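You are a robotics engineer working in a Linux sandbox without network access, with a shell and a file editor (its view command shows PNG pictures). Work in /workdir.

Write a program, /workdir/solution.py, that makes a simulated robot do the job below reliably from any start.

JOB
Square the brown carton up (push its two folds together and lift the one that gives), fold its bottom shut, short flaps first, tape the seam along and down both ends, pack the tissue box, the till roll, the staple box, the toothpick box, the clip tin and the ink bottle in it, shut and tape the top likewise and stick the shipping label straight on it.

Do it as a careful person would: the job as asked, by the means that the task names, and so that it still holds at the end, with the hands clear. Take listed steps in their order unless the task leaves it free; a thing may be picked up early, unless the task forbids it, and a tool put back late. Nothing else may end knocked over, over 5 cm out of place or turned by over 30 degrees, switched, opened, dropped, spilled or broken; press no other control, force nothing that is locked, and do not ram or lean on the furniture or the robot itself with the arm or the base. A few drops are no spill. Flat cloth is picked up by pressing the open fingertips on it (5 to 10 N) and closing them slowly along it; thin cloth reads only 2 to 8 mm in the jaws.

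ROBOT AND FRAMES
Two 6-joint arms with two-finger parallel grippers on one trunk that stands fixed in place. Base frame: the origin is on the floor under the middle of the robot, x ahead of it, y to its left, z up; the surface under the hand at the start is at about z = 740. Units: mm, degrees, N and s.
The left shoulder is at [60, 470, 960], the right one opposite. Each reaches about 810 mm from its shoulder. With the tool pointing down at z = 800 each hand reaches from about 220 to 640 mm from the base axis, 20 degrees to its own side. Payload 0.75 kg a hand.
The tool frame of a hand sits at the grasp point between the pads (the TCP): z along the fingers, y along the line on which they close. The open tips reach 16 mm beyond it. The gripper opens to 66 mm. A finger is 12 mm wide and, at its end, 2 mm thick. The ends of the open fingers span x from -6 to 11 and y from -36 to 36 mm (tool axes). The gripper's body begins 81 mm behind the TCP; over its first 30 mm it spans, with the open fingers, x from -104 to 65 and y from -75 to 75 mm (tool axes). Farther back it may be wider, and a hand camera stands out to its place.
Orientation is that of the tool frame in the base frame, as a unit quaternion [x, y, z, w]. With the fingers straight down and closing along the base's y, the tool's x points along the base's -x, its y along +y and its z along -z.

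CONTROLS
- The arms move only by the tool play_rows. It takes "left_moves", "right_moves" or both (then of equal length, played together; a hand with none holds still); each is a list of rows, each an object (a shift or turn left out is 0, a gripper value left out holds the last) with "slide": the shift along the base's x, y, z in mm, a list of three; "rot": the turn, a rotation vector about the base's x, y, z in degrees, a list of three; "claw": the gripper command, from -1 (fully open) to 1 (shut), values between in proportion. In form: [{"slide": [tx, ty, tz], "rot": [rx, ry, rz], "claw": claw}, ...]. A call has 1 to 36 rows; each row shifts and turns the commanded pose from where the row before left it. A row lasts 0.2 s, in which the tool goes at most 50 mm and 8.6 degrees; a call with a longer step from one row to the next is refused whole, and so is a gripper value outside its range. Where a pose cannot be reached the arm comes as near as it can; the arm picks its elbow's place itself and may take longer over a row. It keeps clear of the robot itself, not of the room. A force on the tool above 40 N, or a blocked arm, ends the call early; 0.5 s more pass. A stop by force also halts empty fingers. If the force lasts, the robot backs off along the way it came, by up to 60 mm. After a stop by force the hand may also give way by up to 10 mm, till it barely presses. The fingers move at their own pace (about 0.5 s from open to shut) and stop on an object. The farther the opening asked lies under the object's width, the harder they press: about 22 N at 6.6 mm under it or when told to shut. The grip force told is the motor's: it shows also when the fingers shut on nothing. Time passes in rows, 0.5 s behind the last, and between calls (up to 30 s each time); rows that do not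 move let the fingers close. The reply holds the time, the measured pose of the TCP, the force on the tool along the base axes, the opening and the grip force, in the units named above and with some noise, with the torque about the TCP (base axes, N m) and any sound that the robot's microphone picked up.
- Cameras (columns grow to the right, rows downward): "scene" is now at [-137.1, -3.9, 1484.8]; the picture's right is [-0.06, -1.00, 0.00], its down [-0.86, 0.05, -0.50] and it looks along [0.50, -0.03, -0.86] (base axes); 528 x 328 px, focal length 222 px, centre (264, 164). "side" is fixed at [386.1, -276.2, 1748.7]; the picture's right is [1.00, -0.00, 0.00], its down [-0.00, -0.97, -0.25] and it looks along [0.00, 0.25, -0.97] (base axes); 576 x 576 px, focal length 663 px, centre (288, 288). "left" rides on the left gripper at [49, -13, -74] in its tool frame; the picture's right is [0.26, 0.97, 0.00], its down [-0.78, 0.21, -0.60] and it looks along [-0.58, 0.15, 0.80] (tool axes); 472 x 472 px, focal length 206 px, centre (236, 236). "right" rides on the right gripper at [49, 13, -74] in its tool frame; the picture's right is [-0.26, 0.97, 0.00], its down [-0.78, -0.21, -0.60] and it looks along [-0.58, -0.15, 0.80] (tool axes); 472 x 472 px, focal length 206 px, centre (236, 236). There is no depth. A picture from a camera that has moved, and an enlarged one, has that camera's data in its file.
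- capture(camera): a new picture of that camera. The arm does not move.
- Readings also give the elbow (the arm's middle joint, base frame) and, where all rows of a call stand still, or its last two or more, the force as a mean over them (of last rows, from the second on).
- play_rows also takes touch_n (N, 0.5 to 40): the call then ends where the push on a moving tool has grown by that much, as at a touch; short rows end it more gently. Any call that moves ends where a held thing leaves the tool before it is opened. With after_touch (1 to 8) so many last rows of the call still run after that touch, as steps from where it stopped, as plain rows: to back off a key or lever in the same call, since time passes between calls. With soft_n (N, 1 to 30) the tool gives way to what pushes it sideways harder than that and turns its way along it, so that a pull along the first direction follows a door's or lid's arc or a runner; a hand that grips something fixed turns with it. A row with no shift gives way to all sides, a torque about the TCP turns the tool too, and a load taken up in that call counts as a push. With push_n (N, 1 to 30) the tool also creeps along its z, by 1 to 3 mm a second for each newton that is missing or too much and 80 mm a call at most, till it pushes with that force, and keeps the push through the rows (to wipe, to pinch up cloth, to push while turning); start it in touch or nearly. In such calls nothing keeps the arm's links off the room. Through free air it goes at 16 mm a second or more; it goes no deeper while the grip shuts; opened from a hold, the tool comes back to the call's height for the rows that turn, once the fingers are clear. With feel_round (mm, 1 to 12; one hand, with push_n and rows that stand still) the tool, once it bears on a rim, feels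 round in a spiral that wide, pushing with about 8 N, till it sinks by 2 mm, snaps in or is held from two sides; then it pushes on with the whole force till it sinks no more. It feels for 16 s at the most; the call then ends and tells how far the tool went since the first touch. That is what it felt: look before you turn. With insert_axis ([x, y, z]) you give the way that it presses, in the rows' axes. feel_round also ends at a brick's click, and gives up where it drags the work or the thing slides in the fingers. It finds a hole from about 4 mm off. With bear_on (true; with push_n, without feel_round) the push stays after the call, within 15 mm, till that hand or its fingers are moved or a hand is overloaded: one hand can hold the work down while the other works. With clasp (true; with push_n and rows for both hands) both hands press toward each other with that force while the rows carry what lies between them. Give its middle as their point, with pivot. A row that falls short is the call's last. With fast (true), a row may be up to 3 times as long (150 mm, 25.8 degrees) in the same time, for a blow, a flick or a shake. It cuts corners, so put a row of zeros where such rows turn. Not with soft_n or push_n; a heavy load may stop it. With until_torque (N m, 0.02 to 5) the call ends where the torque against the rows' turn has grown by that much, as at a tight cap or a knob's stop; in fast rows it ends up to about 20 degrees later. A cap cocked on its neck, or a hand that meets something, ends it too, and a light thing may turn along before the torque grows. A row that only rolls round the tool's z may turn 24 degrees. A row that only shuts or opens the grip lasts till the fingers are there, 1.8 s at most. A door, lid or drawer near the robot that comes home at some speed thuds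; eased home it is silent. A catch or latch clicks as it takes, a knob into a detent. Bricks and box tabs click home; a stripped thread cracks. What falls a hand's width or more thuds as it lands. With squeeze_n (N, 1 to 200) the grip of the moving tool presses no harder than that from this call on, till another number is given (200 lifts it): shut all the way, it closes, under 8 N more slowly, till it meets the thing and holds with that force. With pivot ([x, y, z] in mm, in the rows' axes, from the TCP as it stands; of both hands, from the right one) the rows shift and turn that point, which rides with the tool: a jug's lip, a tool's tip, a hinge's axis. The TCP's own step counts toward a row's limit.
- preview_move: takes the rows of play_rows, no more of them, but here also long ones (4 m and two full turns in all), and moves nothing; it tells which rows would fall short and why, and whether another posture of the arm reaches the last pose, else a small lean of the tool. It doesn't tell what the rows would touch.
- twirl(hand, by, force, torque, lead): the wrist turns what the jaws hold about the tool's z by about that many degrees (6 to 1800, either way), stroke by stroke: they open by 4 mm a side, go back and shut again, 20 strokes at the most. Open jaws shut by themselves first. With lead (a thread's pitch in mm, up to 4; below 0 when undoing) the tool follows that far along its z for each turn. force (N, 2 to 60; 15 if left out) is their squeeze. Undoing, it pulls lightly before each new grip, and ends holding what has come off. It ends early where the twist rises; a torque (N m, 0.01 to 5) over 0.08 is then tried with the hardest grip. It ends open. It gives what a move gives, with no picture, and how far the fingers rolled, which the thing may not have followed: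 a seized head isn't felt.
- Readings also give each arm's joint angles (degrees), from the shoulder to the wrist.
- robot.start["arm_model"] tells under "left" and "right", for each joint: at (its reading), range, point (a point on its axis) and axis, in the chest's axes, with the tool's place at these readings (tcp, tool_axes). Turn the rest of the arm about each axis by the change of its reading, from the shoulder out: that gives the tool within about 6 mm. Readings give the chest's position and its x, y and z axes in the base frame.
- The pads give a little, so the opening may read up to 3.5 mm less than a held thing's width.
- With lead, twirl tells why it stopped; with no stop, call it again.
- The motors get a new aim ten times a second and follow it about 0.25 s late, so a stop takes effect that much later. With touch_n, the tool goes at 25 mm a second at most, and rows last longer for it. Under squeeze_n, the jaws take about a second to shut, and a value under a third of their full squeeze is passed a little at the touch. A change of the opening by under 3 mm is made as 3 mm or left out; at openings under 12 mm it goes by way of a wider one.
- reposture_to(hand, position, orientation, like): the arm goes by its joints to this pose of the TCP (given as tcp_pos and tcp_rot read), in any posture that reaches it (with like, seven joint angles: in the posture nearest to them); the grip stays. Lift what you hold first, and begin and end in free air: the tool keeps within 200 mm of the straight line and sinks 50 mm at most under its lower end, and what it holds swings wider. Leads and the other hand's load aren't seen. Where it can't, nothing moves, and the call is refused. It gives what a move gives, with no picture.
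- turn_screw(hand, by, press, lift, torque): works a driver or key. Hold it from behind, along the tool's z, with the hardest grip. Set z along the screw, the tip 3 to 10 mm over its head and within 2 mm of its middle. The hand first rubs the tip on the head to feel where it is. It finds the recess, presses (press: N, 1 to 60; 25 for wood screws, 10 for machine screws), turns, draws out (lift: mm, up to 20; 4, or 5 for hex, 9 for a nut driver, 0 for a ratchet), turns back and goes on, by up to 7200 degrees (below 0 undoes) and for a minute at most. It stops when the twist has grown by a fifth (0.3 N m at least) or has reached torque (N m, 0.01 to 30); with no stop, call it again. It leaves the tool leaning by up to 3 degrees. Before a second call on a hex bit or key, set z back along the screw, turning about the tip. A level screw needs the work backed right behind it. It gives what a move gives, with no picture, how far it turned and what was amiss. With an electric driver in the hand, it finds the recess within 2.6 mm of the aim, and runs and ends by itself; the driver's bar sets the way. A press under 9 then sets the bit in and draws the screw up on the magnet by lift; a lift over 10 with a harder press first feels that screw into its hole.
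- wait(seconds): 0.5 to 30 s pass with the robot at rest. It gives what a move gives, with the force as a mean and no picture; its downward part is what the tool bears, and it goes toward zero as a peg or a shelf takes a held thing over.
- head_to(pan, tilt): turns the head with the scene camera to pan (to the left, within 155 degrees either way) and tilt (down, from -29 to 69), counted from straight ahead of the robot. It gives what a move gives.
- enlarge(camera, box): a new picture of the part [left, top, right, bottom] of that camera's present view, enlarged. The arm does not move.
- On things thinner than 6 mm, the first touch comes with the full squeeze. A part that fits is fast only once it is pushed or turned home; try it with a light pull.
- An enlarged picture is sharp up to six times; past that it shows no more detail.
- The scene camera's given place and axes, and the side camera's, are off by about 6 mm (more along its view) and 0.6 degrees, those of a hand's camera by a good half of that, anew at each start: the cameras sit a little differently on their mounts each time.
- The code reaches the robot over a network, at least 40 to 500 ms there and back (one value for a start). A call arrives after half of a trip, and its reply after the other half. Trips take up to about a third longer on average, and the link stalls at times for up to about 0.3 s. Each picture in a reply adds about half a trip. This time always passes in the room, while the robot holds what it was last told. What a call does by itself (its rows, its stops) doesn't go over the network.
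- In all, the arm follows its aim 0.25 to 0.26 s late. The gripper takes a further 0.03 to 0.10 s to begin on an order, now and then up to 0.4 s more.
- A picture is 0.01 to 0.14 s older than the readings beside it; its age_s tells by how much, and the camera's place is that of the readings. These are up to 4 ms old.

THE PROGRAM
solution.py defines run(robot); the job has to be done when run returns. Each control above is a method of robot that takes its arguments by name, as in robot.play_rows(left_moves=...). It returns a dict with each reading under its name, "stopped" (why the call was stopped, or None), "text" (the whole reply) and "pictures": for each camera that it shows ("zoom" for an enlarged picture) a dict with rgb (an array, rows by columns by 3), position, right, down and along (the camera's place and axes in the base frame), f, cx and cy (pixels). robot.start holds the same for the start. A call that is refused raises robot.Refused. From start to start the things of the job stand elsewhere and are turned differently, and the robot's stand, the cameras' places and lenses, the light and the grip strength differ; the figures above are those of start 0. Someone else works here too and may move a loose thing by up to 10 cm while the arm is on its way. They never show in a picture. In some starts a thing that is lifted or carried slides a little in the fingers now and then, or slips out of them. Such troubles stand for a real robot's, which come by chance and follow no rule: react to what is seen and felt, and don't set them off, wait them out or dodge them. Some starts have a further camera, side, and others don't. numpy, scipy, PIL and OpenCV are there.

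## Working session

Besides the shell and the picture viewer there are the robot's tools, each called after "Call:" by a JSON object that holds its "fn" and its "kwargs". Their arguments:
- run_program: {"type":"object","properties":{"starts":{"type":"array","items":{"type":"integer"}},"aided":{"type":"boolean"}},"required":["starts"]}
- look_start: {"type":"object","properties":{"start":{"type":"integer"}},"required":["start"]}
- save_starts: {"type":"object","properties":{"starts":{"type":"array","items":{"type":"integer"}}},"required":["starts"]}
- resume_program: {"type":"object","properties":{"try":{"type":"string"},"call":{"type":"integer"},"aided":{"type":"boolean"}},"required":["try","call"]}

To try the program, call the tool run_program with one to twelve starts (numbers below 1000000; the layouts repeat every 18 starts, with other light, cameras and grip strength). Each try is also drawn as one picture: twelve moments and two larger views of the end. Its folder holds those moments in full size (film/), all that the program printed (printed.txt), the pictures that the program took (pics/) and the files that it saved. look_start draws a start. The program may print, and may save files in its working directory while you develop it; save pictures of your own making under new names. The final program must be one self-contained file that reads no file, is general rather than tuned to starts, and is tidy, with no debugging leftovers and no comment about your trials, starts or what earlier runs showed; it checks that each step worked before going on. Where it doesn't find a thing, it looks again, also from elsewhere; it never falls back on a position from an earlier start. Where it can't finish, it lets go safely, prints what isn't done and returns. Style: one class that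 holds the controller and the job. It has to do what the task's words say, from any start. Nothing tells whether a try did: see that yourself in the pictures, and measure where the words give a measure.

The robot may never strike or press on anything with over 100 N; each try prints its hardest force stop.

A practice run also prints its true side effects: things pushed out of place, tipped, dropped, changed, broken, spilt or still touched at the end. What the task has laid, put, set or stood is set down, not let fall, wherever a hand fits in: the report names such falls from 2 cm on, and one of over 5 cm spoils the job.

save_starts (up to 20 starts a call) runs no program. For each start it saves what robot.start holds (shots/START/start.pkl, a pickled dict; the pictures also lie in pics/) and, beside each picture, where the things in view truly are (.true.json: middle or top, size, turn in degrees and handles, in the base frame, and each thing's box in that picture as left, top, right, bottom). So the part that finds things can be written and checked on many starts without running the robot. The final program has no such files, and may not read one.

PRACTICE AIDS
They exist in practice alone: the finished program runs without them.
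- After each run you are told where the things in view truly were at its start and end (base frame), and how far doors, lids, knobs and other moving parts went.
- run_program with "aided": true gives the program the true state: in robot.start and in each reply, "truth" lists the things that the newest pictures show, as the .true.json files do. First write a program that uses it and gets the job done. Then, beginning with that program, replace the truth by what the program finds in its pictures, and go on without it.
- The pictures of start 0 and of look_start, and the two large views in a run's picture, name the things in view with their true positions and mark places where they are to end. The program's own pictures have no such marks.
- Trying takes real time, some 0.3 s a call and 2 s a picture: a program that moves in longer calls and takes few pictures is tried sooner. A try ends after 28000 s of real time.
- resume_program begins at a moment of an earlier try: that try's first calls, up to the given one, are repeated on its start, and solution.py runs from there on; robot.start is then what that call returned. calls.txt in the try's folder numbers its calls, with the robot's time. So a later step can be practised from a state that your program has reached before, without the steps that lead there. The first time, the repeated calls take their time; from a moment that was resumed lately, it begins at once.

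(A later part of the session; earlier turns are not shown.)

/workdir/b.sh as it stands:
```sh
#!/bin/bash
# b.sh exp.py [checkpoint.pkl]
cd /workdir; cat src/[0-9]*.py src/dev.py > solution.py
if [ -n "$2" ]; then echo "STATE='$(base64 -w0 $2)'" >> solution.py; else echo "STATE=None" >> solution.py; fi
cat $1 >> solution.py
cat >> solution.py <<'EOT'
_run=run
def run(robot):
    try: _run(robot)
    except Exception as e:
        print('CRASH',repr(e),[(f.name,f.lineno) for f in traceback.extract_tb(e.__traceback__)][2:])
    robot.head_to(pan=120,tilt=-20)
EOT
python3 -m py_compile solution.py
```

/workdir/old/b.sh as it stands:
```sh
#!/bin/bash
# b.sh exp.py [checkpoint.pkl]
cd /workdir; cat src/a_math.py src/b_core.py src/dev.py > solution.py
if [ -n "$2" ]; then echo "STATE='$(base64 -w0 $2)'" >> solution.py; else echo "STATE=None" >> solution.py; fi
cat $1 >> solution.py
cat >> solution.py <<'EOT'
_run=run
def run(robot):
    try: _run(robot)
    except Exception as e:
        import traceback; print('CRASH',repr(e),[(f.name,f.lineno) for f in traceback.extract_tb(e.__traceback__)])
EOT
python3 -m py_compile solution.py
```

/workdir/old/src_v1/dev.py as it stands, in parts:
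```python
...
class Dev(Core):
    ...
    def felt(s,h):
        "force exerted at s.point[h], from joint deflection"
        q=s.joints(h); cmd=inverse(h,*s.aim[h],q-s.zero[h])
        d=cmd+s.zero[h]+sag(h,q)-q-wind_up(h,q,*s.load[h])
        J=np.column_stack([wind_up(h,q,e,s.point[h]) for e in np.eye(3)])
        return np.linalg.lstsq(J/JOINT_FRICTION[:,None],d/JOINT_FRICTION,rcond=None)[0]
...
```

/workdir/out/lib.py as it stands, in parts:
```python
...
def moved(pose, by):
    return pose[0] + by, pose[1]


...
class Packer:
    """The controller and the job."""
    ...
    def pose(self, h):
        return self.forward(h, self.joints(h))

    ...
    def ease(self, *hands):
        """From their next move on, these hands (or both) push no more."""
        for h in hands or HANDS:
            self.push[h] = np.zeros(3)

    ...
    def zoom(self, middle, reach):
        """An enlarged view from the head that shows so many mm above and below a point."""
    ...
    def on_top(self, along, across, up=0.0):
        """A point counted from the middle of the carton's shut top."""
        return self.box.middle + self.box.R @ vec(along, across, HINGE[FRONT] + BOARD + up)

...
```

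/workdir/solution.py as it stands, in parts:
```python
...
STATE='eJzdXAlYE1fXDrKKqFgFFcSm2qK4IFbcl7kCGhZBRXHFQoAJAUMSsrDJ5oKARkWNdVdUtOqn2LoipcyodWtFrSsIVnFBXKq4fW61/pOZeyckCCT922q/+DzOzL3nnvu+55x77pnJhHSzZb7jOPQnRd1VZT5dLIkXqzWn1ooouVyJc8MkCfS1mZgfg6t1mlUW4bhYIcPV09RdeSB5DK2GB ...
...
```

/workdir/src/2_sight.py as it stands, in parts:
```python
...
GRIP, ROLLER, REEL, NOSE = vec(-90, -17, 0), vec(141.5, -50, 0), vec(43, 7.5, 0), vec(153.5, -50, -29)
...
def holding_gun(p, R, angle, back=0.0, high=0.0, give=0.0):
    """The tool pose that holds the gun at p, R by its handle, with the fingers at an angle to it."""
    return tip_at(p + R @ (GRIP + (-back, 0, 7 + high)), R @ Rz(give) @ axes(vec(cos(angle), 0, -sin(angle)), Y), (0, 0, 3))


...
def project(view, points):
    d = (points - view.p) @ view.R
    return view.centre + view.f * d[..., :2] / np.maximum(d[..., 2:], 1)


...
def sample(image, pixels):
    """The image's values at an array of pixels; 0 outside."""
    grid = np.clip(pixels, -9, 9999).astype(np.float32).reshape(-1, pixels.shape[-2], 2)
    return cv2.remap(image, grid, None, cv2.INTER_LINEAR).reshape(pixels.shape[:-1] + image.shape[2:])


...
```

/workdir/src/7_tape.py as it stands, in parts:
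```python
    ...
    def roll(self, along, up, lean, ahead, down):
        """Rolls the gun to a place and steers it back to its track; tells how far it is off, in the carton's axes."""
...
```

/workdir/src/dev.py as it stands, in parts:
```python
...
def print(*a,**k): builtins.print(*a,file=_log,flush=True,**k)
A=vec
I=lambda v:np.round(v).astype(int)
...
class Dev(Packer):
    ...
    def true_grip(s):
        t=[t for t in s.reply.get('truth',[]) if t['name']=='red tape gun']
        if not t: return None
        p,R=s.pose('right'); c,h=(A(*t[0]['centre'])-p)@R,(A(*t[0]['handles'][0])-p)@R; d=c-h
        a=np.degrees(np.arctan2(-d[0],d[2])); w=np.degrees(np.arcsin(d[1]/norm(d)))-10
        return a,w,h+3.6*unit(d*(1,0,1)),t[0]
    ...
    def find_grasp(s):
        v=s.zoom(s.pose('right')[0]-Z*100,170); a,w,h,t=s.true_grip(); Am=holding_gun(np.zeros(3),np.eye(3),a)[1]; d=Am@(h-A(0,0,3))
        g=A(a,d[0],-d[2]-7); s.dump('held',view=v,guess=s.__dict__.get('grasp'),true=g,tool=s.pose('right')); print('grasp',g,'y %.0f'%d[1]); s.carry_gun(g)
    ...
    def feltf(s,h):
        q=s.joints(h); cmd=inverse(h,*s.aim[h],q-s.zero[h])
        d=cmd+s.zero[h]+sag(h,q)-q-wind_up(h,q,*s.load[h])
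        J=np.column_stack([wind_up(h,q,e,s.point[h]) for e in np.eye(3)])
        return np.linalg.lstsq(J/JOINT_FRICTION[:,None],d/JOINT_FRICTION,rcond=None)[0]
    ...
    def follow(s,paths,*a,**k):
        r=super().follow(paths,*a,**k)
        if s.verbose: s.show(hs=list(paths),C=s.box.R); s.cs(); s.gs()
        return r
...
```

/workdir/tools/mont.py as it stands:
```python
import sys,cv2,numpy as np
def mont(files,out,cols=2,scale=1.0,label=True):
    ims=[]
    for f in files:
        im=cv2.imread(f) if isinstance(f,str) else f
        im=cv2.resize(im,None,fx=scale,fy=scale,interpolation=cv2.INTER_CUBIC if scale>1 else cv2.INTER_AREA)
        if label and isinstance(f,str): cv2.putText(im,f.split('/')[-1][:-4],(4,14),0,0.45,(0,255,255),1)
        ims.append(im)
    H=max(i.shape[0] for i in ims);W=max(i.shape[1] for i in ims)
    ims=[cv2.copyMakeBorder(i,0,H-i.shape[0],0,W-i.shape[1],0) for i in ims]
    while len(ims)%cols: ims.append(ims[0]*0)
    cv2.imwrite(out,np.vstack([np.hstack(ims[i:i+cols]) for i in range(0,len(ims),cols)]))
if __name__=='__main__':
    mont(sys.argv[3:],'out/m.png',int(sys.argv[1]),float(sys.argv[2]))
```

View /workdir/out/m.png

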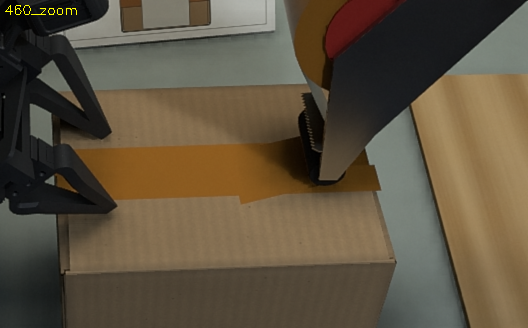

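```bash
cd /workdir && cat > e.py <<'E'
def run(robot):
    b=Dev(robot,STATE); h='right'
    b.ease("left"); b.follow({"left": [moved(b.goal["left"], b.box.R @ by) for by in ((0, -15, 45), (0, -100, 45), (-220, -100, 45))]})
    b.find_grasp(); b.felt[:]=0; b.steer[:]=(3,7,0); rows=[]
    def R(u,lean,F,v=0,up=12,tag=''):
        b.felt[1]=v; o=Packer.roll(b,u,up,lean,0,F); hd=b.last.get('heard')
        if F>=3: b.felt[2]+=o[2]
        w=b.zoom(b.on_top(20,0,30),110); g=b.true_grip(); t=g[3]; G=b.pose('right')[1]@holding_gun(np.zeros(3),np.eye(3),g[0],0,0,-g[1])[1].T; T=I((A(*t['centre'])+G@ROLLER-b.on_top(0,0))@b.box.R)
        P=np.array([[b.on_top(x,y) for x in np.arange(-60,125,.75)] for y in np.arange(45,-45,-.75)]); im=np.ascontiguousarray(sample(w.rgb,project(w,P))[...,::-1].astype(np.uint8))
        cv2.circle(im,(int((T[0]+60)/.75),int((45-T[1])/.75)),2,(0,255,0),-1); cv2.putText(im,f'{len(rows)} u{u} F{F} v{v} {hd or ""}',(2,12),0,.4,(255,255,255)); rows.append(im)
        print(len(rows)-1,u,F,v,T,'tilt',t['tilt'],I(b.feltf(h)@b.box.R),hd)
    for a in ((-60,8,11),(-30,8,11),(-25,20,8),(-15,20,5),(-5,20,4),(5,20,3),(15,20,2),(15,20,7),(25,20,7),(25,20,0,0,20),(45,20,0,0,20),(45,20,2),(45,20,7),(52,20,7),(60,20,7,5),(68,20,7,10),(76,20,7,14),(84,20,7,18),(84,20,7,0),(95,20,7,0)): R(*a)
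    cv2.imwrite('tape.png',np.vstack([np.hstack(rows[i:i+4]) for i in range(0,20,4)]))
E
./b.sh e.py runs/075_start10/ck_246.pkl
```

```text
(no output)
```

Call:
{"fn": "resume_program", "kwargs": {"try": "075_start10", "call": 246, "aided": true}}

```text
start 10: the program ran to its end; ended at 512 s after 43 calls; force stops 0; side effects: tc gun is still touched; picture: runs/080_start10/film.png
truly, at the start (base frame, mm): tissue box middle [453.0, 236.0, 768.0], turned 7.0 degrees; brown carton inside top [436.0, -119.0, 823.0], turned -101.0 degrees; till roll middle [473.0, 81.0, 776.0], turned -83.0 degrees; staple box middle [357.0, 224.0, 761.0], turned 7.0 degrees; toothpick box middle [377.0, 69.0, 763.0], turned 7.0 degrees; clip tin middle [367.0, 146.0, 762.0], turned -83.0 degrees; ink bottle middle [463.0, 159.0, 779.0], turned -83.0 degrees; shipping label middle [577.0, 173.0, 823.0], turned -83.0 degrees; brown carton left bottom flap middle [399.0, -86.0, 748.0], turned to 0.0 degrees (shut 90.0, open 0.0); brown carton front bottom flap middle [390.0, -110.0, 742.0], turned to 0.0 degrees (shut 90.0, open 0.0); goods board middle [498.0, 163.0, 744.0], turned -83.0 degrees; brown carton left wall middle [485.0, -103.0, 748.0], turned to 2.0 degrees (shut 90.0, open 0.0); brown carton back bottom flap middle [359.0, -267.0, 751.0], turned to 0.0 degrees (shut 90.0, open 0.0); brown carton back wall middle [449.0, -285.0, 751.0], turned to 178.0 degrees (shut 90.0, open 0.0); label feeder middle [603.0, 176.0, 785.0], turned -83.0 degrees; brown carton left top flap middle [570.0, -120.0, 748.0], turned to 0.0 degrees (shut 90.0, open 0.0)
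truly, at the end (base frame, mm): brown carton middle [288.0, -169.0, 871.0], turned -97.0 degrees; tissue box middle [453.0, 238.0, 768.0], turned 7.0 degrees; brown carton inside top [369.0, -179.0, 916.0], turned -97.0 degrees; till roll middle [472.0, 83.0, 776.0], turned -83.0 degrees; staple box middle [357.0, 227.0, 761.0], turned 7.0 degrees; toothpick box middle [375.0, 72.0, 763.0], turned 7.0 degrees; clip tin middle [366.0, 150.0, 762.0], turned -83.0 degrees; ink bottle middle [462.0, 161.0, 779.0], turned -83.0 degrees; shipping label middle [577.0, 174.0, 823.0], turned -83.0 degrees; red tape gun middle [360.0, -269.0, 1086.0], turned 82.0 degrees; brown carton left wall middle [383.0, -71.0, 871.0], turned to 91.2 degrees (shut 90.0, open 0.0); brown carton left bottom flap middle [379.0, -112.0, 918.0], turned to 90.0 degrees (shut 90.0, open 0.0); brown carton front bottom flap middle [328.0, -174.0, 922.0], turned to 90.3 degrees (shut 90.0, open 0.0); brown carton left top flap middle [383.0, -71.0, 784.0], turned to 0.0 degrees (shut 90.0, open 0.0); brown carton right bottom flap middle [360.0, -243.0, 918.0], turned to 90.0 degrees (shut 90.0, open 0.0); brown carton back bottom flap middle [410.0, -181.0, 922.0], turned to 90.2 degrees (shut 90.0, open 0.0)
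truly, parts that move: brown carton left bottom flap turns from 90 (shut) to 0 (open) degrees: 0 at the start, 0 to 90 on the way, 90 at the end; brown carton front bottom flap turns from 90 (shut) to 0 (open) degrees: 0 at the start, 0 to 90.3 on the way, 90.3 at the end; brown carton left wall turns from 90 (shut) to 0 (open) degrees: 2 at the start, 2 to 91.2 on the way, 91.2 at the end; brown carton back bottom flap turns from 90 (shut) to 0 (open) degrees: 0 at the start, 0 to 90.3 on the way, 90.2 at the end; brown carton back wall turns from 90 (shut) to 0 (open) degrees: 178 at the start, 88.8 to 178 on the way, 88.8 at the end; brown carton left top flap turns from 90 (shut) to 0 (open) degrees: 0 at the start, 0 to 0 on the way, 0 at the end; brown carton right bottom flap turns from 90 (shut) to 0 (open) degrees: 90 at the start, 90 to 90 on the way, 90 at the end; brown carton right wall turns from 90 (shut) to 0 (open) degrees: 91.2 at the start, 91.2 to 91.2 on the way, 91.2 at the end
```

```bash
cd /workdir && R=$(ls -d runs/* | tail -1); cut -c1-170 $R/log.txt; cp $R/tape.png out/m.png
```

```text
grasp [-42.4  12.3  -8.5] y 1
0 -60 11 0 [-79  -4  11] tilt 91 [  0   2 -12] rip
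1 -30 11 0 [-49  -1  11] tilt 91 [  0   2 -13] rip
2 -25 8 0 [-29   4  11] tilt 90 [-1  2 -9] rip
3 -15 5 0 [-22   6  11] tilt 90 [-2  3 -7] None
4 -5 4 0 [-16   4  11] tilt 90 [ 0  1 -4] None
5 5 3 0 [-7  2 11] tilt 90 [-1  2 -5] None
6 15 2 0 [ 3  2 11] tilt 90 [-1  2 -5] None
7 15 7 0 [ 7  1 11] tilt 90 [ 0  0 -5] rip
8 25 7 0 [16 -1 11] tilt 90 [-1  2 -8] None
9 25 0 0 [11  5 21] tilt 90 [ 2 -2  5] None
10 45 0 0 [31  3 23] tilt 89 [0 0 0] None
11 45 2 0 [36  3 11] tilt 89 [0 0 0] None
12 45 7 0 [38  1 11] tilt 89 [ 1 -1 -4] rip
13 52 7 0 [40 -1 11] tilt 89 [-1  2 -9] None
14 60 7 5 [49  2 11] tilt 90 [ -2   4 -11] None
15 68 7 10 [57 10 11] tilt 90 [-1  2 -9] rip
16 76 7 14 [65 15 11] tilt 90 [ -1   3 -10] None
17 84 7 18 [75 19 11] tilt 90 [-1  2 -9] None
18 84 7 0 [80  6 11] tilt 89 [-1  0 -8] rip
19 95 7 0 [85  0 11] tilt 89 [ 0  1 -8] None
```

View /workdir/out/m.png

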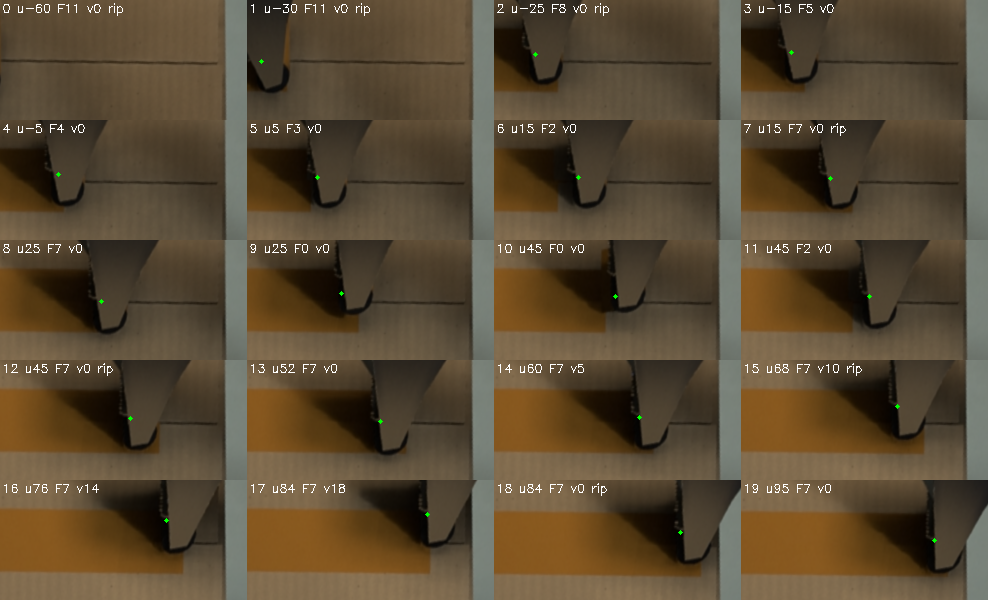

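```bash
cd /workdir && ls && wc -l src/*.py && cat b.sh v.sh
```

```text
__pycache__
b.sh
e.py
kin.py
lib0.py
old
out
pics
runs
shots
solution.py
src
start0
tools
v.sh
  200 src/1_math.py
  284 src/2_sight.py
  249 src/3_motion.py
   93 src/4_look.py
  171 src/5_square.py
   91 src/6_fold.py
  130 src/7_tape.py
  151 src/dev.py
 1369 total
#!/bin/bash
# b.sh exp.py [checkpoint.pkl]
cd /workdir; cat src/[0-9]*.py src/dev.py > solution.py
if [ -n "$2" ]; then echo "STATE='$(base64 -w0 $2)'" >> solution.py; else echo "STATE=None" >> solution.py; fi
cat $1 >> solution.py
cat >> solution.py <<'EOT'
_run=run
def run(robot):
    try: _run(robot)
    except Exception as e:
        print('CRASH',repr(e),[(f.name,f.lineno) for f in traceback.extract_tb(e.__traceback__)][2:])
    robot.head_to(pan=120,tilt=-20)
EOT
python3 -m py_compile solution.py
#!/bin/bash
# v.sh n cols scale : log + last n pics of the newest run
cd /workdir; R=$(ls -d runs/* | tail -1); echo $R; cut -c1-190 $R/log.txt | tail -${4:-70}
python3 tools/mont.py ${2:-3} ${3:-1} $(ls $R/pics/*${5:-zoom}.png | sort -V | tail -${1:-3})
```

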